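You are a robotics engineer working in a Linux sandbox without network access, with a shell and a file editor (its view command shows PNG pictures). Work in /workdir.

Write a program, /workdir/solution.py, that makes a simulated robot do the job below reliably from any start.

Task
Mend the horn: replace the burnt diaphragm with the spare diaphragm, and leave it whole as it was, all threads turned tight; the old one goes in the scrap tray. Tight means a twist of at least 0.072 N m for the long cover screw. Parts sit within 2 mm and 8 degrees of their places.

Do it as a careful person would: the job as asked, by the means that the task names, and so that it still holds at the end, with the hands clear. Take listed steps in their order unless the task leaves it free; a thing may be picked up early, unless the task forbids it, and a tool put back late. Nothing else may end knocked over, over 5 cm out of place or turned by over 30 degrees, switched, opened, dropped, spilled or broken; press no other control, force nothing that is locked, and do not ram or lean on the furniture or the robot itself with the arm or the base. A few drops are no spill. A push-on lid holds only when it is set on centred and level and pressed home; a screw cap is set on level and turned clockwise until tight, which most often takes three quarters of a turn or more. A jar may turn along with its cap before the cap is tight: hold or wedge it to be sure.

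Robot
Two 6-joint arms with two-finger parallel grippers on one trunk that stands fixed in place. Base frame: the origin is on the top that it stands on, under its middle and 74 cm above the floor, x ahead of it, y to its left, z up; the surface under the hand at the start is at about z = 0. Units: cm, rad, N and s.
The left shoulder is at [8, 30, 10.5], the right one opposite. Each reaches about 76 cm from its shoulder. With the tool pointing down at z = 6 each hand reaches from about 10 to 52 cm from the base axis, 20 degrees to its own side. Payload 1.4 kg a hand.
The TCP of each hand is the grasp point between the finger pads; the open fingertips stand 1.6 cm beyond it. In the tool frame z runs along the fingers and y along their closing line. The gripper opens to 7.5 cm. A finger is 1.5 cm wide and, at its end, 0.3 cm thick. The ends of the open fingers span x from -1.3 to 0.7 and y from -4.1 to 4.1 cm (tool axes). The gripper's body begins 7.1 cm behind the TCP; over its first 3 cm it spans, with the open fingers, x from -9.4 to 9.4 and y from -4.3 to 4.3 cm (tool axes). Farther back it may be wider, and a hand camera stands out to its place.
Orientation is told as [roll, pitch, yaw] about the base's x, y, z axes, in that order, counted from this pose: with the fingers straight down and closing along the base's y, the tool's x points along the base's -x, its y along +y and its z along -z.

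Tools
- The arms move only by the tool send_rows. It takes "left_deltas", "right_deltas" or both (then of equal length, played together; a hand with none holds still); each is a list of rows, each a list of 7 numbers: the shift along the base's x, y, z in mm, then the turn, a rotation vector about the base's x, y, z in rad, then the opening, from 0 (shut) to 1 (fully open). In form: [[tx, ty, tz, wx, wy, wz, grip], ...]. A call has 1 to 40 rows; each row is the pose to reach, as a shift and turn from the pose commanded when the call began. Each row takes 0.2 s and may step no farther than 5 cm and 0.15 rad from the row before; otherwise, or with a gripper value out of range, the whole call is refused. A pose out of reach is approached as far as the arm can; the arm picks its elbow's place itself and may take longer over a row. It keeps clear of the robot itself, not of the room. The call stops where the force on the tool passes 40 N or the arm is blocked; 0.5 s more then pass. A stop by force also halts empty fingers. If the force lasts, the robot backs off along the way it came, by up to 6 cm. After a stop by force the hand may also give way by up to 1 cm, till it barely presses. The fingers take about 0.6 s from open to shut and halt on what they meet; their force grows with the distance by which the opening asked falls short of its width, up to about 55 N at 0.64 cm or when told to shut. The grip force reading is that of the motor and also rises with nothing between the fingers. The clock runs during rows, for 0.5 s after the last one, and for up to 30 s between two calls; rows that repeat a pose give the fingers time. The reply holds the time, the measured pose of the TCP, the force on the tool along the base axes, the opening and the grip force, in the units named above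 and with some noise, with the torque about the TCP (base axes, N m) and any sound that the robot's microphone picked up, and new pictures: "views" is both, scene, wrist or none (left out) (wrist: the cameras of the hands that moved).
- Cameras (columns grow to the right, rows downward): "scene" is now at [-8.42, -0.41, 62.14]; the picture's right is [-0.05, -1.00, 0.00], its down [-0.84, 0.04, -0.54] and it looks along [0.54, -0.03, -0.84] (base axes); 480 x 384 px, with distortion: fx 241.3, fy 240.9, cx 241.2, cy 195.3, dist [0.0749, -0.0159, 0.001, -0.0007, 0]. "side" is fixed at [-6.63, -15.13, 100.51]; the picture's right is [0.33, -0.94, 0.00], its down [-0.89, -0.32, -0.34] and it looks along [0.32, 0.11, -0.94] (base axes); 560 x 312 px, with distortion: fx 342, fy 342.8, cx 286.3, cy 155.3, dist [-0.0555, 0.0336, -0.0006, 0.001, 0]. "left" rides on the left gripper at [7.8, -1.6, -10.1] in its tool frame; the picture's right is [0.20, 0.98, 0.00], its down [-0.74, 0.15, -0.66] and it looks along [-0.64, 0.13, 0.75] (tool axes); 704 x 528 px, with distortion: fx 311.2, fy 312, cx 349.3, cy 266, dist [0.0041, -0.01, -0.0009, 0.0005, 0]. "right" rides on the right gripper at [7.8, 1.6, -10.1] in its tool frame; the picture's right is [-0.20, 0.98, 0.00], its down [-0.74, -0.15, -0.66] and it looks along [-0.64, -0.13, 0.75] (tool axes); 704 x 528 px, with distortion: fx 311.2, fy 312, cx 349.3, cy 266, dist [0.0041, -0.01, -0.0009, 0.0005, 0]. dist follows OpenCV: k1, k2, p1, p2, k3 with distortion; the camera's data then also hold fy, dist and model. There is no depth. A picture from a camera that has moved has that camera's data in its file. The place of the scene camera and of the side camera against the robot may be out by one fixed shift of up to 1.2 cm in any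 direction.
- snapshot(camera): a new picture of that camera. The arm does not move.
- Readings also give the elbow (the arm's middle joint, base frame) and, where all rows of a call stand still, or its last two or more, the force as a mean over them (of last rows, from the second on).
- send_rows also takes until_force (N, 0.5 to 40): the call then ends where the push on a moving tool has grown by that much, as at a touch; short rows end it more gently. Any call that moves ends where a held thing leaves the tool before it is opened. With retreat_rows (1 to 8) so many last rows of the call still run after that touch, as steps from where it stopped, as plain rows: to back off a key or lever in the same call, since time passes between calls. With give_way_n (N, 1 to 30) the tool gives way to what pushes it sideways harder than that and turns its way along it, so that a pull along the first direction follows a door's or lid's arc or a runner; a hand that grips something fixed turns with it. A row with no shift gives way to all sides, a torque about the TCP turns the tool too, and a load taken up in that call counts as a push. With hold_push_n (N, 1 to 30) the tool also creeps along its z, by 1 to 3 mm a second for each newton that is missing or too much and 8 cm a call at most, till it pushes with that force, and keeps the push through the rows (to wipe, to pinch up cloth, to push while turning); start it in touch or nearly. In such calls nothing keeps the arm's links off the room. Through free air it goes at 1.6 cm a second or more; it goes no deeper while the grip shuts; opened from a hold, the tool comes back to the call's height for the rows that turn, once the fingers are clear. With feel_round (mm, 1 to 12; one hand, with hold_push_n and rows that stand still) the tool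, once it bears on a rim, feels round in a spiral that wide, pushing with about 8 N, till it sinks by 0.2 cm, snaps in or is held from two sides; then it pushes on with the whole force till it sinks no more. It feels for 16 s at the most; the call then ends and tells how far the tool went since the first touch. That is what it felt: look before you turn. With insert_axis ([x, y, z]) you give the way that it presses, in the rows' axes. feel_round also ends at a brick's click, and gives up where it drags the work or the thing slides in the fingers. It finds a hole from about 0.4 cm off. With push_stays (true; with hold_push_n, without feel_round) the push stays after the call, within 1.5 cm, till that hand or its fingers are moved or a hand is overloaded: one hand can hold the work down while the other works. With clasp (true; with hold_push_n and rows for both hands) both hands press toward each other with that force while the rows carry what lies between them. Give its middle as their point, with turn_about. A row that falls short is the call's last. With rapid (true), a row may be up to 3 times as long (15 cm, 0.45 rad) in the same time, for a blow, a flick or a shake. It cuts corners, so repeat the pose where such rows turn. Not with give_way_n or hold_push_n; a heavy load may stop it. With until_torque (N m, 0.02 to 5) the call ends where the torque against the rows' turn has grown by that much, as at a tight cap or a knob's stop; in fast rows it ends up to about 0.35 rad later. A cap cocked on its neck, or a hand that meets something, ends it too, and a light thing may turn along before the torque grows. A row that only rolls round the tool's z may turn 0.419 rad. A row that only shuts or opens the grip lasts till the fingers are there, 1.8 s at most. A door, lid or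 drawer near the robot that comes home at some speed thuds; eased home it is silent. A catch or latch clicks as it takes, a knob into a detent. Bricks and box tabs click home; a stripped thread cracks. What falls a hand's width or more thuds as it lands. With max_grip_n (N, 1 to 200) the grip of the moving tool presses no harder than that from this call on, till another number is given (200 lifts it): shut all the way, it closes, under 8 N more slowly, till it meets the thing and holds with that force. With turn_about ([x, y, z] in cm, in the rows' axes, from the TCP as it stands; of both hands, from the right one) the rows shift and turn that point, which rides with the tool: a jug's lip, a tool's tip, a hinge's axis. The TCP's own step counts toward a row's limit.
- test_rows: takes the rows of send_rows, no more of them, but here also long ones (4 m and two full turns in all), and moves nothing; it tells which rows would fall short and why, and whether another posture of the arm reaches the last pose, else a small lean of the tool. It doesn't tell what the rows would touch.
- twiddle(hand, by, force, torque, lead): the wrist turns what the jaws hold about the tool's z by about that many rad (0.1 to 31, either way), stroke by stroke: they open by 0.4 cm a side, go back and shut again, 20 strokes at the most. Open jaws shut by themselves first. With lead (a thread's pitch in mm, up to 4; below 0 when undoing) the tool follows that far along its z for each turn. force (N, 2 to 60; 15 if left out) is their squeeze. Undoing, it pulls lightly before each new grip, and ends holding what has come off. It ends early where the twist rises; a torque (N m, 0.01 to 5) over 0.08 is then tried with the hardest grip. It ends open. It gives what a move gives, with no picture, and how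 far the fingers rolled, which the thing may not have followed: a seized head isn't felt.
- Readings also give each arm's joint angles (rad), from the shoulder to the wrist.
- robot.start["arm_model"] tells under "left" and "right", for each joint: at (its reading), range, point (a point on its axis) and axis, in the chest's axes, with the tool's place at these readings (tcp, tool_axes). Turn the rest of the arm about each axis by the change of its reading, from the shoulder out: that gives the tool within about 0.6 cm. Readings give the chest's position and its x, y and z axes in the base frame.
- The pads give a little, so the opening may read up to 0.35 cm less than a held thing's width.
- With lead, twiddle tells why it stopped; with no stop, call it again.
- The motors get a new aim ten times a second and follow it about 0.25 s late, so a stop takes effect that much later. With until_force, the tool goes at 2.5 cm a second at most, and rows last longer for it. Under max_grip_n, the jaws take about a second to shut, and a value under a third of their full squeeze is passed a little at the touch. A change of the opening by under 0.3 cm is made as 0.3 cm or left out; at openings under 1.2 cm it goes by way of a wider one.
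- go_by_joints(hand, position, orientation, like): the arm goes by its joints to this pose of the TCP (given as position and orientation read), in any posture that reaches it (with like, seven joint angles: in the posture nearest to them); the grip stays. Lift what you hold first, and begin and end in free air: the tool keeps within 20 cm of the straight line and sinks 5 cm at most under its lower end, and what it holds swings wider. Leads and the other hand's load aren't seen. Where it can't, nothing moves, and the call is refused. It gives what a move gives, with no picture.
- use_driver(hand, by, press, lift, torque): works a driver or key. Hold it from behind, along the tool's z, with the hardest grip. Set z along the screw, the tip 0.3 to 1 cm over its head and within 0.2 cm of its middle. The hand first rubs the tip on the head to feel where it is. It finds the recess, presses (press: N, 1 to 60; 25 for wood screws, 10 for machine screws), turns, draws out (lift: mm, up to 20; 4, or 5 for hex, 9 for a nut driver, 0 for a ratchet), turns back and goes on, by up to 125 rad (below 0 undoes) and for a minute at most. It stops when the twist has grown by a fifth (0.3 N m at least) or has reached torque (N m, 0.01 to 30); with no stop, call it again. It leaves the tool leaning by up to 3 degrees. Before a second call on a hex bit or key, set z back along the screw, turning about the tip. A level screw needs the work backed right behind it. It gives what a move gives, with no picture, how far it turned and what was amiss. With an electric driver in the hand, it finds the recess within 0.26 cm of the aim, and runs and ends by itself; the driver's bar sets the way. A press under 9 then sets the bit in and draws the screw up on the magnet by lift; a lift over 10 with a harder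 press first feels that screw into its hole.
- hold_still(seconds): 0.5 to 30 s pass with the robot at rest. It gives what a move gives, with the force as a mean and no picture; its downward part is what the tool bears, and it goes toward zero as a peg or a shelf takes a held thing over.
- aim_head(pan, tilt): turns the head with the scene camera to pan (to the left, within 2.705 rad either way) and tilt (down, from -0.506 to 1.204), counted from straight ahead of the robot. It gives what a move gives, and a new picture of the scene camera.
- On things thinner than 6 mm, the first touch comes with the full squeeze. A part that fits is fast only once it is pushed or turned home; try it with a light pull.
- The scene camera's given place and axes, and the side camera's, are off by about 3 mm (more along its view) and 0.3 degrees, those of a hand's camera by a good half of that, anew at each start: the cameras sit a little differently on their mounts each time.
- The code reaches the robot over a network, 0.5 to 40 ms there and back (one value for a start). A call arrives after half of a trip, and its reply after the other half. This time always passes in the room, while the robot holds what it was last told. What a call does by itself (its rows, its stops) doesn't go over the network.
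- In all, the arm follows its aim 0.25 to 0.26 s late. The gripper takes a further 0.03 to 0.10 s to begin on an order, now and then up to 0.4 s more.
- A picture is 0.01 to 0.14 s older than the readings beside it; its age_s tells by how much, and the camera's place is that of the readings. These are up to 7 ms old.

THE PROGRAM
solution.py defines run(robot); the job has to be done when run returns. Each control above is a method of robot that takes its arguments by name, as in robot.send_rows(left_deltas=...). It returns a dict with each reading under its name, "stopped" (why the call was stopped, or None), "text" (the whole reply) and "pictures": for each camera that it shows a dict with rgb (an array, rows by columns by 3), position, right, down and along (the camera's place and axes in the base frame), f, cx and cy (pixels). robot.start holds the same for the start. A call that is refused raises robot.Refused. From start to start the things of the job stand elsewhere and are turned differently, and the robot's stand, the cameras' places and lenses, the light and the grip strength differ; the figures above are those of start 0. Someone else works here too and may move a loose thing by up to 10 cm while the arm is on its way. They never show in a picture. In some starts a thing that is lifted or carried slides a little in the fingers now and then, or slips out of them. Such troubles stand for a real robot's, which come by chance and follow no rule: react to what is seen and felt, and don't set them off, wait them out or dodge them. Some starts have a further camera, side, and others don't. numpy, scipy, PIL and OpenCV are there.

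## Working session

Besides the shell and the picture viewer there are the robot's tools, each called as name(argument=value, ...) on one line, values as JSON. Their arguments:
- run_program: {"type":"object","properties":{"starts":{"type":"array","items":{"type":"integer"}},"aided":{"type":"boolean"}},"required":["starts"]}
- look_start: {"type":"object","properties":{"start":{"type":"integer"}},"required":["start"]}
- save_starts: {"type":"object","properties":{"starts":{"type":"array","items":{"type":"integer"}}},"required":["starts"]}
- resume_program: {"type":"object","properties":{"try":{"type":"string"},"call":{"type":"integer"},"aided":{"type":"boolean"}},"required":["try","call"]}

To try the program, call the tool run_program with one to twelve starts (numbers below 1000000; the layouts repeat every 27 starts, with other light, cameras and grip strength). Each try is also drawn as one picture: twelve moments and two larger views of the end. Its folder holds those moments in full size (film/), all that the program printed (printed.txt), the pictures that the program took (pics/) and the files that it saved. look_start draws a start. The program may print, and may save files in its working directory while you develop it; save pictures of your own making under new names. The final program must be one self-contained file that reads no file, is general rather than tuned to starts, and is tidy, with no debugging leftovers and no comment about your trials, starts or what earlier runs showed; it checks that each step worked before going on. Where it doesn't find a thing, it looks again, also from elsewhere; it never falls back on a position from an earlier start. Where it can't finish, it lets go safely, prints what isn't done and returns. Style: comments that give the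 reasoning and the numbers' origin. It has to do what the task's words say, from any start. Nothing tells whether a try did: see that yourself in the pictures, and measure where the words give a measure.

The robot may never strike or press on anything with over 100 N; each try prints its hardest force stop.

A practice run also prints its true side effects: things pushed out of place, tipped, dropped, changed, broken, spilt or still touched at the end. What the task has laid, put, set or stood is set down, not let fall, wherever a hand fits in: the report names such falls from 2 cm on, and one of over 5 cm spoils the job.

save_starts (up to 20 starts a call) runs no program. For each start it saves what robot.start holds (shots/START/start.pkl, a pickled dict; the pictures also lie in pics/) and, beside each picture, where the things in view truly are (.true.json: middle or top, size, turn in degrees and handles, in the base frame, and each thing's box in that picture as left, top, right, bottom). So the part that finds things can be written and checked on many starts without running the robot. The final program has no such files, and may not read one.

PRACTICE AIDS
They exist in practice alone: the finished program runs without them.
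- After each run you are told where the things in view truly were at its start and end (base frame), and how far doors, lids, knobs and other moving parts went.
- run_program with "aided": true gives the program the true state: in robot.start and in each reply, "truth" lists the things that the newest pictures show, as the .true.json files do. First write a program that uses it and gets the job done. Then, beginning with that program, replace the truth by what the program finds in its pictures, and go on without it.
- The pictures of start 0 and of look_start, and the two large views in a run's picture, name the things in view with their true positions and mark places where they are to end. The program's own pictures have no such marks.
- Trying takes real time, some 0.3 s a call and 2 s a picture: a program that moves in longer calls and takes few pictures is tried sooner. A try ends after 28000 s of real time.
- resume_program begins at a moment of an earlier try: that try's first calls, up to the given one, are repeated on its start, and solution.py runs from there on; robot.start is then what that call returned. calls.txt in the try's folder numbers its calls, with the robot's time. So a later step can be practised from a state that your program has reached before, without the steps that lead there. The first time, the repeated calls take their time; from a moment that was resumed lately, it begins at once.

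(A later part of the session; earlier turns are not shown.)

```bash
cd /workdir; cat src/g_job.py src/h_run.py; cat dev/harness.py; cat dev/mk.sh dev/build.py; ls dev; ls runs
```

```text
# ---------------------------------------------------------------- the driver and the job

# The hand holds the driver upright by its body, leaning by 45 degrees so as to reach high enough.
HOLD = hand_pose([.7, 0, 16.4], 0, np.pi / 4)
WEIGHT = 3.1                # of the driver, from the wrist's force reading
TIGHT, LOOSE = 10.7, 11.1   # the height of a screw's head in either state
RECESS = .3                 # how far the tip sinks into a head


class Job(Fitter):
    """The steps of the repair. The right hand works the driver while the left hand's camera watches."""

    def upright_at(self, tip, yaw):
        """The right hand's pose that has the driver upright with its tip there."""
        return upright(tip, yaw) @ inv(self.driver.local)

    def holster_yaw(self, height):
        """The driver's turn with its tip at that height in the block: up high the hand can't turn far."""
        bearing = self.right.bearing(self.hole())
        swing = wrap(yaw_of(self.block.pose @ self.stood) - bearing)
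        return bearing + np.interp(height, (1, 7), (swing, np.clip(swing, -.35, .35)))

    def hole(self):
        return apply(self.block.pose, STAND)

    def take_driver(self):
        arm, driver = self.right, self.driver
        for _ in range(3):
            self.inspect(self.block, arm)
            self.travel(arm, driver.pose @ shift(x=-9) @ HOLD)
            for back in (4, 0, None):
                if driver not in self.see(arm, self.block, driver):
                    break
                if back is not None:
                    arm.go(driver.pose @ shift(x=-back) @ HOLD)
            else:
                arm.settle(driver.pose @ HOLD, (.15, .15, .15), .02)
                arm.grip(0, max_grip_n=200)
                if abs(arm.width - 4.16) < .3:
                    break
                arm.grip(7.5)
            arm.go(driver.pose @ shift(x=-9) @ HOLD)
        else:
            raise GiveUp('the driver could not be gripped')
        self.stood = driver.local
        self.take(arm, driver)
        self.see(arm, driver, self.block)
        place = driver.pose[:2, 3]
        arm.forces['weight'] = (apply(driver.local, 15.5 * UP), WEIGHT * UP)
        for height in (2, 4, 6.3, 9.5):
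            arm.go(self.upright_at([*place, height], self.holster_yaw(height)), pace=1)
            if height == 6.3:
                self.mouth = arm.q, driver.local, self.block.pose
        self.see(arm, driver)

    def over_screw(self, k, height, offset=(0, 0)):
        tip = apply(self.horn.pose, [*BOLTS[k] + offset, height])
        return self.upright_at(tip, self.right.bearing(tip))

    def tip_from(self, k):
        """Where the driver's tip is: sideways from screw k, and over the table."""
        return apply(inv(self.horn.pose), self.driver.pose[:3, 3]) - [*BOLTS[k], 0]

    def watchpoints(self, k):
        """Two readings of the left arm, the nearer first, that show screw k from well apart."""
        middle, points = apply(self.horn.pose, [*BOLTS[k] / 2, 0]), []
        for swings in ((.35, .2, 0), (-.7, -.55, -.4)):
            for back, swing in itertools.product((14, 17), swings):
                q = self.left.reach(upright(middle, self.left.bearing(middle) + swing) @ hand_pose([-back, 0, 17], 0, np.pi / 4))
                if q is not None and self.room(self.left, [q])[0] > 3:
                    points.append(q)
                    break
        return sorted(points, key=lambda q: abs(q - self.left.q).max())

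    def watch(self):
        """Refine the horn's and the driver's poses by the left hand's camera; False if either is missed."""
        view = self.picture(self.left)
        return self.fit(view, self.left, self.horn) and self.fit(view, self.left, self.driver)

    def press(self, anchor, *forces):
        """Bear down with each force in turn, by aims that lead the readings anchor by the joints' give."""
        arm, aims = self.right, []
        for force in forces:
            arm.forces['press'] = (self.driver.local[:3, 3], -force * UP)
            aims.append(anchor + arm.trim + arm.strain(anchor))
        arm.send(aims)
        # The friction takes a varying part of the force, and so the give varies.
        arm.loosen(.0015)

    def aim_driver(self, k, height, offset):
        """Bring the tip to that height over screw k; False if the horn or the driver isn't seen."""
        arm = self.right
        self.travel(arm, self.over_screw(k, 12.8))
        self.driver.loosen([.1, .02, .1, .003, .015, .003], arm.pose @ shift(*PINCH))
        self.see(arm, self.driver)
        for number, q in enumerate(self.watchpoints(k)):
            self.travel(self.left, q)
            if not self.watch():
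                return False
            if number == 0:
                arm.go(self.over_screw(k, height + .2, offset), pace=.8)
        for _ in range(3):
            arm.settle(self.over_screw(k, height, offset), (.05, .05, .25), .025, self.driver.local[:3, 3])
            if not self.watch():
                return False
            if np.linalg.norm(self.tip_from(k)[:2] - offset) < .08:
                break
        return True

    def run_driver(self, k, before):
        """Sink the tip into screw k, whose head is at height before, and press till the motor has done.

        Gives the tip's height at the end, or None if it didn't get into the recess or stay there.
        """
        arm, tip = self.right, self.driver.local[:3, 3]
        arm.dip(before - RECESS - .05 - self.tip_from(k)[2], tip)
        anchor, height = arm.q, None
        self.press(anchor, 2, 4, 4)
        if self.watch() and self.tip_from(k)[2] < before - RECESS / 2 and np.linalg.norm(self.tip_from(k)[:2]) < .25:
            # The motor starts at about 8 N and needs some 3 s for the screw's 4 mm of thread.
            start = self.driver.pose[:3, 3]
            for force in (6, 8, 10, 12, 14, 14, 14, 14, 14):
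                self.press(anchor, force, force)
                if np.linalg.norm((self.driver.pose[:3, 3] - start) * [1, 1, .5]) > .6:
                    break
            else:
                self.press(anchor, 10, 7, 5, 5)
                if self.watch() and np.linalg.norm(self.tip_from(k)[:2]) < .25:
                    height = self.tip_from(k)[2]
        self.press(anchor, 3, 0, 0)
        arm.dip(12.3 - self.tip_from(k)[2], tip)
        return height

    def drive(self, k, before, after):
        """Run screw k from one height of its head to the other."""
        for offset in ((0, 0), (0, 0), (.12, 0), (-.06, .1), (-.06, -.1), (0, 0)):
            if not self.aim_driver(k, LOOSE + .35, offset):
                self.park_driver()
                self.inspect(self.horn, self.left)
                continue
            height = self.run_driver(k, before)
            if height is not None and abs(height + RECESS - after) < .2:
                return
        raise GiveUp(f'screw {k + 1} could not be turned')

    def drive_all(self, before, after):
        self.inspect(self.horn, self.left)
        self.travel(self.left, self.watchpoints(0)[0])
        for k in (2, 0, 1):
            self.drive(k, before, after)
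        self.park_driver()

    def park_driver(self):
        self.travel(self.right, self.upright_at([25, -33, 14], -.15))

    def drives_in(self):
        """Whether the way bar's green end is pushed in, which leaves the red end standing out."""
        view = self.picture(self.right)
        label, shares = labels(view), []
        for colour, side in (('green', 1), ('red', -1)):
            end = [[-.4, side * y, BAR + z] for y in (2.35, 2.55, 2.75) for z in (-.25, 0, .25)]
            u, v = view.pixel(apply(inv(view.pose) @ self.driver.pose, end)).round().astype(int).T
            shares.append(np.mean(label[v.clip(0, len(label) - 1), u] == list(MATERIALS).index(colour)))
        return shares[1] > shares[0]

    def reverse_driver(self):
        """Push the way bar's green end in with the shut fingers of the left hand."""
        left, driver = self.left, self.driver

        def poke(y):
            return driver.pose @ hand_pose([0, y, BAR - .1], -np.pi / 2, 1.3) @ shift(z=-1.9)

        # Here, above everything on the table, the bar points at the left arm and both arms have room.
        self.stand_back(left)
        self.travel(self.right, self.upright_at([26, -14, 15], .45))
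        for _ in range(4):
            self.see(self.right, driver)
            if self.drives_in():
                break
            self.travel(left, poke(12))
            left.grip(7.5)
            self.see(left, driver)
            left.grip(0, max_grip_n=20)
            left.go(poke(5))
            self.see(left, driver)
            left.settle(poke(4), (.15, .15, .15), .04, 1.9 * UP)
            # The soft arms give by about 2 cm before the bar snaps over.
            away = poke(12)
            for pose in [poke(y) for y in np.arange(3.2, -.5, -.6)]:
                left.go(pose, pace=.5)
                if 'click' in left.reply['text']:
                    break
            left.go(away)
            left.trim[:] = 0
        else:
            raise GiveUp('the driver could not be set to drive in')
        left.grip(7.5)
        self.park_driver()

    def return_driver(self):
        """Stand the driver in its hole again, feeling for the hole with the tip."""
        arm, driver = self.right, self.driver
        self.inspect(self.block, arm)
        self.see(arm, driver)
        # Going back to the readings at which the tip left the hole cancels the arm's errors.
        q, local, block = self.mouth
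        moved = np.linalg.norm(self.hole() - apply(block, STAND)) > 1
        place = (self.hole() if moved else apply(arm.truly(q)[0], local[:3, 3]))[:2]
        self.travel(arm, self.upright_at([*place, 9.5], self.holster_yaw(9.5)))
        # The hole takes a tip that is 3 mm off, so tries 4 mm apart leave no gaps.
        offsets = [(0, 0)] + [(r * np.cos(a), r * np.sin(a)) for r, n in ((.4, 6), (.8, 12))
                              for a in np.linspace(0, 2 * np.pi, n, endpoint=False)]
        for offset in offsets:
            tip = driver.local[:3, 3]
            arm.settle(arm.above(self.upright_at([*place + offset, 6.8], self.holster_yaw(7)), .9, tip), (.1, .1, .25), .025, tip)
            arm.dip(5.6 - driver.pose[2, 3], tip)
            if driver.pose[2, 3] < 6.2:
                break
            arm.dip(7.8 - driver.pose[2, 3], tip)
        else:
            raise GiveUp('the hole in the tool block was not found')
        place = driver.pose[:2, 3]
        for height in (4, 2.3, 1):
            arm.go(self.upright_at([*place, height], self.holster_yaw(height)), pace=.8)
        arm.dip(STAND[2] - .15 - driver.pose[2, 3], tip)
        if driver.pose[2, 3] > 2:
            raise GiveUp('the driver does not go down into its hole')
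        away = driver.pose @ shift(x=-9) @ HOLD
        driver.hand_to(self.block)
        arm.let_go(7.5)
        arm.go(away)

    def open_horn(self):
        for part in (self.ring, self.burnt):
            part.put(shift(z=PARTS[part.name].seat), [.1, .1, .02, .003, .003, .03], self.horn)
        self.persist(self.cover, self.park_part)

    def clear_hands(self):
        for arm in self.arms:
            self.travel(arm, arm.folded(0))

    def steps(self):
        return [
            ('find the things', self.survey),
            ('lay the spare diaphragm ready', lambda: self.persist(self.spare, self.make_ready)),
            ('take the driver', self.take_driver),
            ('undo the cover screws', lambda: self.drive_all(TIGHT, LOOSE)),
            ('take off the cover', self.open_horn),
            ('take out the ring', lambda: self.persist(self.ring, self.park_part)),
            ('lay the burnt diaphragm in the scrap tray', lambda: self.persist(self.burnt, self.scrap)),
            ('put in the spare diaphragm', lambda: self.persist(self.spare, self.install)),
            ('put in the ring', lambda: self.persist(self.ring, self.install)),
            ('put on the cover', lambda: self.persist(self.cover, self.install)),
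            ('set the driver to drive in', self.reverse_driver),
            ('tighten the cover screws', lambda: self.drive_all(LOOSE, TIGHT)),
            ('put the driver back', self.return_driver),
            ('take the hands away', self.clear_hands)]


def run(robot):
    job = Job(robot)
    steps = job.steps()
    for number, (_, step) in enumerate(steps):
        try:
            step()
        except (GiveUp, robot.Refused) as trouble:
            print(f'Stopped: {trouble}. Not done:', '; '.join(name for name, _ in steps[number:]))
            return
from lib import *
import functools,traceback
TN={'horn':('speaker horn',0),'cover':('blue driver cover',0),'ring':('ring',0),'burnt diaphragm':('burnt diaphragm',0),'spare diaphragm':('spare diaphragm',0),
    'driver':('electric cross screwdriver shaft',0),'tool block':('tool block',0),'scrap tray':('scrap tray',0),'pad':('pink',0),'screw block':('screw block',0),'bottle':('spirit',0)}
class Rec:
    def __init__(s,r,n=0): s.r=r; s.start=r.start; s.Refused=r.Refused; s.last=dict(r.start); s.n=n; s.pic={}
    def __getattr__(s,k):
        if k.startswith('__') or k=='r': raise AttributeError(k)
        f=getattr(s.r,k)
        def g(**kw):
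            o=f(**kw); s.last={**s.last,**o}; s.n+=1
            for c,p in (o.get('pictures') or {}).items(): s.pic=dict(n=s.n,k=s.pic.get('k',-1)+1,cam=c,meta={k:v for k,v in p.items() if k!='rgb'})
            if o.get('stopped'): print('   !! STOPPED',s.n,k,o['stopped'])
            for l in o['text'].split('\n'):
                if l.strip() and not l.startswith(('left','right','chest','head','t:','picture')): print('   ##',s.n,l[:250])
            return o
        return g
def true_of(L,name):
    for t in L.get('truth') or []:
        if TN[name][0] in t['name'] and not(name=='ring' and 'ring' not in t['name'].split()): return t
def err(job,t):
    x=true_of(job.robot.last,t.name)
    if not x or not t.found: return ''
    P=t.pose
    if t.name=='driver': return 'ERR %s mm tilt %s'%(((P[:3,3]-x['pivot'])*10).round(1),((P[:2,2]-x['axis'][:2])*57).round(1))
    mid={'horn':(0,0,4.15),'cover':(.44,0,2),'ring':(0,0,.45),'tool block':(0,0,3.5),'scrap tray':(0,0,1.5),'pad':(0,0,.4),'screw block':(0,0,1.3),'bottle':(0,0,4.1)}.get(t.name,(0,0,.8))
    return 'ERR %s mm yaw %.0f tilt %s'%(((apply(P,mid)-x['centre'])*10).round(1),np.degrees(wrap(yaw_of(P)-np.radians(x['yaw']+(0 if t.name=='tool block' else 90)))),x.get('tilt'))
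_Fit=Fit; LAST=[]
import lib
class SpyFit(_Fit):
    def __init__(s,view,solids,guess,doubt,others=(),start=None):
        _Fit.__init__(s,view,solids,guess,doubt,others,start); s.args=(guess,doubt); LAST.append(s)
lib.Fit=SpyFit
DEPTH=[0]
def short(x):
    if isinstance(x,Arm): return x.side
    if isinstance(x,Thing): return x.name
    if isinstance(x,np.ndarray): return str((x[:3,3] if x.shape==(4,4) else x).round(2))
    if isinstance(x,(float,np.floating)): return '%.2f'%x
    if isinstance(x,(list,tuple)): return '('+','.join(short(y) for y in x)+')'
    if isinstance(x,View): return 'view'
    return str(x)[:40]
def traced(cls,name,result=False):
    f=getattr(cls,name)
    @functools.wraps(f)
    def g(s,*a,**k):
        tag=(s.side+'.' if isinstance(s,Arm) else '')+name+'('+', '.join(short(x) for x in a)+')'
        if not result: print(' '*DEPTH[0]+'>',tag,'#%d t%.0f'%(s.robot.n,s.robot.last['t']),flush=True)
        DEPTH[0]+=1; n0=s.robot.n
        try: r=f(s,*a,**k)
        finally: DEPTH[0]-=1
        if result:
            x=''
            if isinstance(s,Arm): x='at %s w %.2f F %s calls %d'%(s.pose[:3,3],s.width,s.reply[s.side+'_ft_force'],s.robot.n-n0)
            if name=='search' and r: x='%s yaw %.0f %s'%(a[1].pose[:3,3],np.degrees(yaw_of(a[1].pose)),err(s,a[1]))
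            print(' '*DEPTH[0]+'=',tag,short(r),x)
        elif r is not None and name not in('overview',): print(' '*DEPTH[0]+'<',name,short(r))
        return r
    setattr(cls,name,g)
for n in ('overview','hunt','inspect','pick','set_down','seat','recover','park_part','scrap','install','aim_driver','run_driver','drive','stand_back'):
    if n!='stand_back': traced(Job,n)
for n in ('search','waiting_place','drives_in'): traced(Job,n,True)
for n in ('settle','dip','grip'): traced(Arm,n,True)
_fit=Job.fit
def fit(job,view,arm,thing,*a,**k):
    cam=inv(arm.pose@arm.mount); poses={t.name:cam@t.pose for t in job.known()}
    LAST.clear(); r=_fit(job,view,arm,thing,*a,**k); F=LAST[0]; guess,doubt=F.args; wide=0; n=job.robot.pic['n']
    for j,W in enumerate(LAST[1:]):
        if W.sound() and W.count>1.2*F.count+3: F=W; wide=2 if W.prior[5,5]-doubt[5,5]>.009 else 1
    print(' '*DEPTH[0]+('.' if r else 'X')+' wM'[wide],n,arm.side[0],thing.name,'%.2f/%d'%(F.share,F.count),'step',(gap(guess,F.pose)*[10,10,10,57,57,57]).round(1),'sd',(np.sqrt(np.diag(doubt))*[10,10,10,57,57,57]).round(1),err(job,thing))
    os.makedirs('fits',exist_ok=True); tag='fits/%03d_%s%s'%(n,thing.name.split()[0],'b' if a else '')
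    cv2.imwrite(tag+'.jpg',draw(view,F,sc=2,pad=40))
    pickle.dump(dict(pic=job.robot.pic,hidden=np.packbits(view.hidden),guess=guess,doubt=doubt,poses=poses,name=thing.name,ok=r,cam=inv(cam),fit=F.pose,truth=job.robot.last.get('truth'),width=arm.width,mount=arm.mount),open(tag+'.pkl','wb'))
    return r
Job.fit=fit
_press=Job.press
def press(job,anchor,*F):
    _press(job,anchor,*F); L=job.robot.last
    print(' '*DEPTH[0]+'p',F,'tip',job.driver.pose[:3,3],'F',L['right_ft_force'],L['right_ft_torque'])
Job.press=press
_send=Arm.send
def send(a,aims,**o):
    q0,a0,s0=a.q.copy(),a.aim.copy(),a.slack[0]
    try: return _send(a,aims,**o)
    finally:
        with open('sends.jsonl','a') as f: f.write(json.dumps(dict(n=a.robot.n,side=a.side,q0=q0.tolist(),a0=a0.tolist(),aims=np.array(aims).tolist(),q=a.q.tolist(),slack=a.slack[0],err=a.errors.tolist(),trim=a.trim.tolist(),strain=a.strain(a.q).tolist(),t=a.reply['t'],F=a.reply[a.side+'_ft_force'],w=a.width))+'\n')
Arm.send=send
def save(job,name):
    r=job.robot; job.robot=None; keep=[a.reply for a in job.arms]
    for a in job.arms: a.robot=None; a.reply={k:v for k,v in a.reply.items() if k!='pictures'}
    pickle.dump((job,r.n),open(name,'wb')); job.robot=r
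    for a,k in zip(job.arms,keep): a.robot=r; a.reply=k
def load(robot,path):
    job,n=pickle.load(open(path,'rb')); job.robot=Rec(robot,n)
    for a in job.arms: a.robot=job.robot
    for t in job.things.values(): t.solids=MODELS[t.name]
    return job
def main(robot,state=None,first=0,last=99):
    job=load(robot,state) if state else Job(Rec(robot)); t0=time.time()
    steps=job.steps()
    for k,(name,step) in enumerate(steps):
        if k<first: continue
        save(job,'s%d.pkl'%k); print('=== STEP',k,name,'call',job.robot.n,'t',job.robot.last['t'],'real %.0f'%(time.time()-t0),flush=True)
        if k>last: return job
        try: step()
        except Exception as e:
            print('FAILED',name,repr(e)); print(''.join(traceback.format_tb(e.__traceback__)[-6:]) if not isinstance(e,GiveUp) else [f.name for f in traceback.extract_tb(e.__traceback__) if f.name!='g']); return job
    print('=== DONE call',job.robot.n,'t',job.robot.last['t'],'real %.0f'%(time.time()-t0))
    return job
def load_fit(path):
    d=pickle.load(open(path,'rb')); run=os.path.dirname(os.path.dirname(path)); p=d['pic']
    k=p['k'] if 'k' in p else sorted({int(os.path.basename(x)[:3]) for x in glob.glob(run+'/fits/*.pkl')}).index(p['n'])
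    f=sorted((x for x in glob.glob(run+'/pics/*.png') if not os.path.basename(x).startswith('000')),key=lambda x:int(os.path.basename(x).split('_')[0]))[k]
    v=View({**p['meta'],'rgb':cv2.imread(f)[:,:,::-1]}); v.hidden=np.unpackbits(d['hidden']).reshape(v.hidden.shape)>0; v.pose=d['cam']; d['others']=[(MODELS[n],T) for n,T in d['poses'].items() if n!=d['name']]
    return v,d
# usage: mk.sh [args of main]
cat > /workdir/solution.py <<EE
import sys; sys.path.insert(0,'/workdir/dev')
import harness
def run(robot):
    harness.main(robot,$1)
EE
import glob,sys
def text(parts='abcdefgh'):
    return ''.join(open(f).read() for f in sorted(glob.glob('/workdir/src/[%s]_*.py'%parts)))
if __name__=='__main__':
    open('/workdir/solution.py','w').write(text())
__pycache__
base.py
build.py
cal0.pkl
cam.py
dry.py
dryall.sh
ed.py
ex.py
exj.py
fing.py
finger0.pkl
fit.py
harness.py
kin.py
lib.py
mk.sh
mont.py
sh.py
steps.py
t1.py
t10.py
t11.py
t12.py
t13.py
t14.py
t15.py
t16.py
t17.py
t18.py
t19.py
t2.py
t20.py
t21.py
t22.py
t23.py
t24.py
t25.py
t3.py
t30.py
t31.py
t32.py
t33.py
t34.py
t4.py
t5.py
t6.py
t7.py
t8.py
t9.py
003_start0
004_start0
005_start0
006_start0
007_start0
008_start0
009_start0
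010_start0
011_start0
012_start0
013_start0
014_start0
015_start0
016_start0
017_start0
018_start0
019_start0
020_start0
021_start0
022_start0
023_start0
024_start0
025_start0
026_start0
027_start0
028_start0
```

```bash
cd /workdir; sed -n '/STEP 11/,/STEP 12/p' runs/028_start0/printed.txt | grep -v '^ *\. ' | cut -c1-220 | head -170
```

```text
=== STEP 11 tighten the cover screws call 404 t 616.6 real 159
> inspect(horn, left) #404 t617
> drive(2, 11.10, 10.70) #407 t623
 > aim_driver(2, 11.45, (0,0)) #407 t623
  = right.settle([ 35.61 -13.16  27.86], (0.05,0.05,0.25), 0.03, [12.03 -0.04 11.16]) True at [ 35.62 -13.08  27.87] w 4.16 F [1.2, 0.7, -2.0] calls 3
 < aim_driver True
 > run_driver(2, 11.10) #418 t641
  = right.dip(-0.72, [12.03 -0.04 11.16]) 0.09 at [ 35.93 -12.97  27.28] w 4.16 F [-2.7, -1.1, -3.3] calls 3
  p (2, 4, 4) tip [ 34.84 -13.64  10.91] F [1.0, 0.8, 0.4] [0.03, -0.19, -0.01]
  p (6, 6) tip [ 34.88 -13.64  10.93] F [-0.1, -1.7, 0.6] [0.11, -0.13, 0.01]
  p (8, 8) tip [ 34.83 -13.61  10.93] F [0.4, 0.7, 3.0] [0.09, -0.12, 0.0]
  p (10, 10) tip [ 34.84 -13.61  10.92] F [-0.4, 1.1, 4.5] [0.07, -0.16, 0.0]
  p (12, 12) tip [ 34.79 -13.63  10.85] F [1.4, 0.1, 5.0] [0.12, -0.15, 0.03]
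  p (14, 14) tip [ 34.65 -13.7   10.76] F [-0.5, 0.5, 6.4] [0.1, -0.14, 0.0]
  p (14, 14) tip [ 34.63 -13.71  10.68] F [0.7, 0.1, 5.2] [0.19, -0.17, 0.03]
  p (14, 14) tip [ 34.64 -13.71  10.63] F [0.8, 1.1, 6.1] [0.16, -0.18, -0.03]
  p (14, 14) tip [ 34.66 -13.74  10.57] F [1.3, 0.8, 5.7] [0.17, -0.23, 0.05]
  p (14, 14) tip [ 34.65 -13.7   10.47] F [1.2, 1.1, 5.2] [0.2, -0.25, -0.02]
  p (10, 7, 5, 5) tip [ 34.88 -13.69  10.48] F [0.0, 0.0, -2.2] [0.09, -0.14, 0.17]
  p (3, 0, 0) tip [ 34.87 -13.68  10.42] F [1.1, 0.8, -3.3] [-0.05, -0.04, 0.14]
  = right.dip(1.89, [12.03 -0.04 11.16]) 0.13 at [ 35.2  -13.31  28.77] w 4.16 F [0.6, 2.1, -1.3] calls 3
 < run_driver 10.43
> drive(0, 11.10, 10.70) #438 t661
 > aim_driver(0, 11.45, (0,0)) #438 t661
  = right.settle([41.77 -9.71 27.8 ], (0.05,0.05,0.25), 0.03, [12.06 -0.05 11.13]) True at [41.72 -9.68 27.62] w 4.16 F [1.3, -0.2, -3.0] calls 3
 < aim_driver True
 > run_driver(0, 11.10) #449 t678
  = right.dip(-0.50, [12.06 -0.05 11.13]) 0.17 at [41.91 -9.63 27.15] w 4.16 F [-0.8, -0.4, -2.5] calls 3
  p (2, 4, 4) tip [ 41.06 -10.19  10.81] F [-0.7, 0.6, 0.3] [0.09, -0.13, -0.01]
  p (6, 6) tip [ 41.08 -10.18  10.87] F [2.4, 1.7, 6.0] [0.02, 0.08, -0.07]
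  p (8, 8) tip [ 41.08 -10.21  10.87] F [0.5, 0.4, 3.4] [0.14, -0.17, 0.02]
  p (10, 10) tip [ 41.03 -10.22  10.85] F [0.9, 1.7, 6.5] [0.1, -0.06, -0.02]
  p (12, 12) tip [ 41.02 -10.2   10.79] F [-0.7, -0.2, 4.9] [0.08, -0.1, 0.02]
  p (14, 14) tip [ 40.89 -10.22  10.7 ] F [1.7, 1.7, 8.6] [0.11, -0.09, -0.01]
  p (14, 14) tip [ 40.85 -10.22  10.62] F [0.5, 1.6, 7.9] [0.12, -0.22, -0.01]
  p (14, 14) tip [ 40.85 -10.28  10.58] F [0.8, 1.9, 7.4] [0.19, -0.23, 0.03]
  p (14, 14) tip [ 40.87 -10.27  10.51] F [0.9, 1.6, 7.7] [0.24, -0.16, 0.04]
  p (14, 14) tip [ 40.86 -10.28  10.41] F [0.4, -0.1, 9.6] [-0.03, -0.01, 0.06]
   ## 464 heard: click
  p (10, 7, 5, 5) tip [ 40.91 -10.38  10.4 ] F [1.3, 0.6, 3.1] [-0.06, 0.02, 0.14]
  .M 465 l horn 1.00/205 step [-1.9  2.5  0.2 -0.  -0.1 -5.5] sd [0.3 0.2 0.3 0.1 0.1 0.1] ERR [-9.2 -0.5 -0.5] mm yaw -0 tilt 0
  p (3, 0, 0) tip [ 40.98 -10.5   10.34] F [1.5, 1.2, 0.0] [-0.13, 0.07, 0.23]
  = right.dip(1.93, [12.06 -0.05 11.13]) -0.18 at [ 41.16 -10.01  28.75] w 4.16 F [2.6, 2.5, 0.2] calls 3
 > aim_driver(0, 11.45, (0,0)) #469 t699
  = right.settle([41.52 -9.88 27.8 ], (0.05,0.05,0.25), 0.03, [12.07 -0.04 11.11]) True at [41.43 -9.95 27.63] w 4.16 F [1.1, 0.6, -2.9] calls 8
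  = right.settle([41.55 -9.87 27.8 ], (0.05,0.05,0.25), 0.03, [12.07 -0.04 11.11]) True at [ 41.31 -10.    27.73] w 4.16 F [2.9, 1.8, -0.5] calls 4
 < aim_driver True
 > run_driver(0, 11.10) #489 t722
  = right.dip(-0.64, [12.07 -0.04 11.11]) -0.14 at [41.6  -9.88 26.79] w 4.16 F [-2.6, -2.0, -5.4] calls 2
  p (2, 4, 4) tip [ 40.82 -10.34  10.44] F [-0.5, -0.3, -1.9] [0.11, -0.18, 0.01]
  p (6, 6) tip [ 40.79 -10.33  10.47] F [-0.1, 0.7, 6.6] [-0.13, 0.19, 0.27]
  p (8, 8) tip [ 40.78 -10.29  10.4 ] F [0.8, 0.4, 3.5] [0.01, -0.09, 0.14]
   ## 496 heard: click
  p (10, 10) tip [ 40.77 -10.3   10.41] F [0.1, -0.6, 6.6] [-0.06, 0.08, 0.26]
  p (12, 12) tip [ 40.73 -10.28  10.43] F [1.9, 0.0, 10.1] [-0.03, 0.02, 0.18]
  p (14, 14) tip [ 40.61 -10.33  10.37] F [0.3, -0.2, 10.0] [0.0, -0.04, 0.25]
  p (14, 14) tip [ 40.61 -10.33  10.37] F [0.0, -0.2, 11.0] [-0.02, 0.01, 0.22]
  p (14, 14) tip [ 40.61 -10.33  10.37] F [0.9, -0.3, 8.2] [-0.01, -0.02, 0.19]
  p (14, 14) tip [ 40.61 -10.33  10.37] F [0.9, -0.6, 10.0] [0.01, -0.02, 0.19]
  p (14, 14) tip [ 40.61 -10.33  10.37] F [1.1, 0.9, 8.7] [0.0, 0.02, 0.22]
  p (10, 7, 5, 5) tip [ 40.81 -10.32  10.4 ] F [0.8, 0.0, 3.1] [-0.1, 0.06, 0.28]
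  p (3, 0, 0) tip [ 40.86 -10.43  10.37] F [1.5, -1.2, -0.3] [-0.08, 0.11, 0.26]
  = right.dip(1.90, [12.07 -0.04 11.11]) 1.40 at [41.44 -9.87 26.93] w 4.16 F [6.5, 2.9, -2.8] calls 1
 < run_driver 10.43
> drive(1, 11.10, 10.70) #506 t740
 > aim_driver(1, 11.45, (0,0)) #506 t740
  = right.settle([35.76 -5.57 27.84], (0.05,0.05,0.25), 0.03, [12.03 -0.02 11.15]) True at [35.69 -5.62 27.82] w 4.16 F [2.1, 1.3, -1.1] calls 7
 < aim_driver True
 > run_driver(1, 11.10) #521 t760
  = right.dip(-0.69, [12.03 -0.02 11.15]) 0.09 at [35.97 -5.5  27.13] w 4.16 F [-1.2, -0.8, -2.8] calls 3
  p (2, 4, 4) tip [35.04 -6.11 10.83] F [0.0, 0.7, 0.0] [0.06, -0.09, -0.01]
  p (6, 6) tip [35.09 -6.1  10.87] F [1.7, 1.0, 5.2] [0.02, 0.01, 0.01]
  p (8, 8) tip [35.06 -6.09 10.85] F [0.6, 0.9, 2.0] [0.18, -0.14, 0.0]
  p (10, 10) tip [35.07 -6.04 10.85] F [1.4, 0.7, 4.5] [0.15, -0.19, 0.01]
  p (12, 12) tip [34.99 -6.13 10.74] F [-0.8, -0.7, 4.0] [0.13, -0.06, 0.01]
  p (14, 14) tip [34.94 -6.18 10.66] F [2.0, 1.8, 9.7] [0.13, -0.12, 0.03]
  p (14, 14) tip [34.91 -6.17 10.59] F [0.9, 2.7, 8.9] [0.17, -0.13, 0.02]
  p (14, 14) tip [34.87 -6.2  10.51] F [2.0, 2.3, 8.3] [0.26, -0.19, 0.05]
  p (14, 14) tip [34.88 -6.2  10.47] F [2.3, 0.5, 7.2] [0.21, -0.14, 0.06]
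   ## 535 heard: click
  p (14, 14) tip [34.84 -6.24 10.45] F [1.5, -0.2, 7.4] [0.15, -0.17, 0.2]
  p (10, 7, 5, 5) tip [35.08 -6.18 10.47] F [0.9, -0.2, 3.2] [-0.07, 0.03, 0.28]
  p (3, 0, 0) tip [35.19 -6.23 10.4 ] F [1.8, -0.5, -2.0] [-0.06, 0.0, 0.26]
  = right.dip(1.91, [12.03 -0.02 11.15]) 1.44 at [35.89 -5.47 26.89] w 4.16 F [3.0, 2.2, -4.3] calls 1
 < run_driver 10.44
=== STEP 12 put the driver back call 540 t 784.8 real 400
```

```bash
cd /workdir; ls runs/028_start0; sed -n '/STEP 12/,$p' runs/028_start0/printed.txt | cut -c1-220 | head -80; ls runs/027_start0; grep -n "STEP" runs/02[5-7]_start0/printed.txt
```

```text
calls.txt
film
film.png
fits
pics
printed.txt
s10.pkl
s11.pkl
s12.pkl
s13.pkl
s9.pkl
sends.jsonl
solution.py
=== STEP 12 put the driver back call 540 t 784.8 real 400
> inspect(tool block, right) #540 t785
 .  543 r tool block 0.97/66 step [-4.6 -0.9 -3.4 -0.4  1.   0.5] sd [2.8 3.5 2.5 0.4 0.5 0.6] ERR [-12.3  -3.6   0.1] mm yaw -1 tilt 0
.  544 r driver 0.99/123 step [-0.1 -0.2  0.  -0.1 -0.  -0.1] sd [0.6 0.4 0.3 0.2 0.2 0.3] ERR [-9.2 -1.7  2. ] mm tilt [-0.   0.5]
= right.settle([ 43.06 -43.89  24.11], (0.10,0.10,0.25), 0.03, [12.08 -0.04 11.1 ]) True at [ 43.29 -44.13  24.05] w 4.16 F [3.4, -2.1, -1.1] calls 7
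= right.dip(-2.06, [12.08 -0.04 11.1 ]) -0.20 at [ 44.11 -44.41  21.88] w 4.16 F [0.2, -0.2, -1.5] calls 3
= right.dip(-0.56, [12.08 -0.04 11.1 ]) 0.33 at [ 43.42 -43.92  17.12] w 4.16 F [-3.2, 1.0, -1.3] calls 3
= right.grip(7.50) None at [ 43.45 -43.93  17.23] w 7.48 F [2.2, -0.5, 0.4] calls 1
=== STEP 13 take the hands away call 563 t 821.5 real 433
=== DONE call 565 t 826.4 real 435
calls.txt
film
film.png
fits
pics
printed.txt
s4.pkl
s5.pkl
s6.pkl
s7.pkl
s8.pkl
s9.pkl
sends.jsonl
solution.py
runs/026_start0/printed.txt:1:=== STEP 0 find the things call 0 t 0.0 real 0
runs/026_start0/printed.txt:18:=== STEP 1 lay the spare diaphragm ready call 15 t 45.8 real 25
runs/026_start0/printed.txt:22:=== STEP 2 take the driver call 17 t 50.2 real 28
runs/026_start0/printed.txt:36:=== STEP 3 undo the cover screws call 34 t 78.5 real 52
runs/026_start0/printed.txt:138:=== STEP 4 take off the cover call 154 t 230.4 real 276
runs/026_start0/printed.txt:163:=== STEP 5 take out the ring call 178 t 268.5 real 352
runs/026_start0/printed.txt:260:=== STEP 6 lay the burnt diaphragm in the scrap tray call 264 t 413.4 real 514
runs/027_start0/printed.txt:1:=== STEP 4 take off the cover call 154 t 230.4 real 0
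runs/027_start0/printed.txt:26:=== STEP 5 take out the ring call 178 t 268.7 real 59
runs/027_start0/printed.txt:51:=== STEP 6 lay the burnt diaphragm in the scrap tray call 206 t 311.7 real 106
runs/027_start0/printed.txt:79:=== STEP 7 put in the spare diaphragm call 234 t 359.7 real 162
runs/027_start0/printed.txt:115:=== STEP 8 put in the ring call 269 t 415.9 real 226
runs/027_start0/printed.txt:186:=== STEP 9 put on the cover call 340 t 510.9 real 334
```

```bash
cd /workdir; cat start0/pics/000_scene.true.json 2>/dev/null | head -c 5000; ls start0/pics shots | head -50; cat dev/ed.py; cat dev/lib.py
```

```text
shots:
0
1
10
11
12
13
14
15
16
17
18
19
2
20
21
22
23
24
25
26
27
28
29
3
30
31
32
33
34
35
36
37
38
39
4
5
6
7
8
9

start0/pics:
000_left.json
000_left.png
000_right.json
000_right.png
000_scene.json
000_scene.png
000_side.json
def sub(f,a,b,n=1):
    f='/workdir/src/'+{'a':'a_head','b':'b_vision','c':'c_arm','d':'d_models','e':'e_bench','f':'f_parts','g':'g_job','h':'h_run'}[f]+'.py'
    s=open(f).read(); assert s.count(a)>=1,(f,a); assert n==0 or s.count(a)==1,('many',a); open(f,'w').write(s.replace(a,b))
import sys,glob,pickle,time,os,json
sys.path.insert(0,'/workdir/dev')
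for _f in sorted(glob.glob('/workdir/src/[a-h]_*.py')): exec(compile(open(_f).read(),_f,'exec'))
np.set_printoptions(suppress=True,precision=2,linewidth=190)
def draw(v,Fs,sc=2,pad=25,flip=True):
    im=cv2.resize(np.clip(v.rgb[:,:,::-1]*np.where(v.hidden,.7,1.25)[...,None],0,255).astype(np.uint8),None,fx=sc,fy=sc,interpolation=cv2.INTER_CUBIC)
    al=[]
    for F in (Fs if isinstance(Fs,list) else [Fs]):
        if not hasattr(F,'points'): continue
        uv=v.pixel(apply(F.pose,F.points)); al.append(uv)
        for p,g in zip(uv,F.good): cv2.circle(im,tuple(np.round(((p+.5)*sc-.5)*16).astype(int)),14,(0,255,0) if g else (0,0,255),-1,cv2.LINE_AA,4)
    if al:
        uv=np.vstack(al); lo=np.maximum((uv.min(0)-pad)*sc,0).astype(int); hi=((uv.max(0)+pad)*sc).astype(int)
        if (hi>lo+4).all() and lo[0]<im.shape[1] and lo[1]<im.shape[0]: im=im[lo[1]:hi[1],lo[0]:hi[0]]
    return np.ascontiguousarray(im[::-1,::-1] if flip else im)
def sheet(ims,path,cols=4,size=480,labels=None):
    rows=(len(ims)+cols-1)//cols; M=np.zeros((rows*size,cols*size,3),np.uint8)
    for k,i in enumerate(ims):
        s=size/max(i.shape[:2]); i=cv2.resize(i,None,fx=s,fy=s,interpolation=cv2.INTER_AREA if s<1 else cv2.INTER_CUBIC)[:size,:size].copy()
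        if labels: cv2.putText(i,str(labels[k]),(3,14),0,.5,(0,255,255),1)
        M[k//cols*size:k//cols*size+i.shape[0],k%cols*size:k%cols*size+i.shape[1]]=i
    cv2.imwrite(path,M)
def cov(t,r): return np.diag(np.r_[[t]*3,[r]*3]**2)
def calib(V,Ts,fn,p0,sig,rounds=5,others=None,doubts=None):
    """bundle adjust model parameters; Ts = first guesses of the model in each camera"""
    from scipy.spatial import cKDTree
    names=list(p0); p=dict(p0); G=list(Ts); others=others or [()]*len(V); doubts=doubts or [cov(.5,.05)]*len(V)
    for it in range(rounds):
        F=[Fit(v,fn(p),g,d,o,start=None if it==0 else T) for v,T,g,o,d in zip(V,Ts,G,others,doubts)]; Ts=[f.pose for f in F]
        s=np.array([sig.get(n,sig['*']) for n in names]); H=np.diag(1/s**2); b=np.array([p0[n]-p[n] for n in names])/s**2
        for v,T,g,o,d in zip(V,Ts,G,others,doubts):
            E=Edges(v,fn(p),T,o)
            if len(E.points)<12: continue
            reach=[7,5,4,3,2.5,2.5,2.5,2.5][min(it,7)]
            aims,tr=match(v,E.pixels,E.normals,E.weights,reach,E.shiny); px,J=pixel_slopes(v,T,E.points,E.normals); r=((aims-px)*E.normals).sum(1)
            w=tr/(1+(3*r/reach)**2)**2/.5**2; A=[]
            base=np.vstack([x.outline(inv(T)[:3,3]) for x in fn(p)])
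            for n in names:
                q=dict(p); q[n]+=.01; rows=np.vstack([x.outline(inv(T)[:3,3]) for x in fn(q)])
                if len(rows)!=len(base): q[n]-=.02; rows=np.vstack([x.outline(inv(T)[:3,3]) for x in fn(q)])
                i=cKDTree(base[:,:3]).query(E.points)[1] if len(rows)==len(base) else cKDTree(rows[:,:3]).query(E.points)[1]
                dd=rows[i,:3]-E.points; dd-=rows[i,3:]*(dd*rows[i,3:]).sum(1)[:,None]
                A.append((J[:,:3]*dd).sum(1)/(q[n]-p[n]))
            A=np.array(A).T; K=np.linalg.inv(d); Hp=np.linalg.inv(J.T*w@J+K); B=A.T*w@J
            H+=A.T*w@A-B@Hp@B.T; b+=A.T@(w*r)-B@Hp@(J.T@(w*r)+K@gap(T,g))
        for n,x in zip(names,np.linalg.solve(H,b)): p[n]+=x
        print(it,{n:round(float(p[n]),2) for n in names},[round(float(f.share),2) for f in F])
    print('sd',dict(zip(names,np.sqrt(np.diag(np.linalg.inv(H))).round(3).tolist())))
    return p,[Fit(v,fn(p),g,d,o,start=T) for v,T,g,o,d in zip(V,Ts,G,others,doubts)]
class Fake:
    def __init__(s,start): s.start=start
def truth(L,name): return [t for t in L.get('truth',[]) if t['name'].startswith(name)]
def show_truth(L,*names):
    for t in L.get('truth',[]):
        if any(n in t['name'] for n in names): print('   T',{k:v for k,v in t.items() if k not in('box','moves','shut_open','size')})
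def brief(o,side='right'): print('REPLY',' | '.join(l for l in o['text'].split('\n') if not l.startswith(('left_' if side=='right' else 'right_','chest','head',side+'_elbow',side+' joints'))))
```

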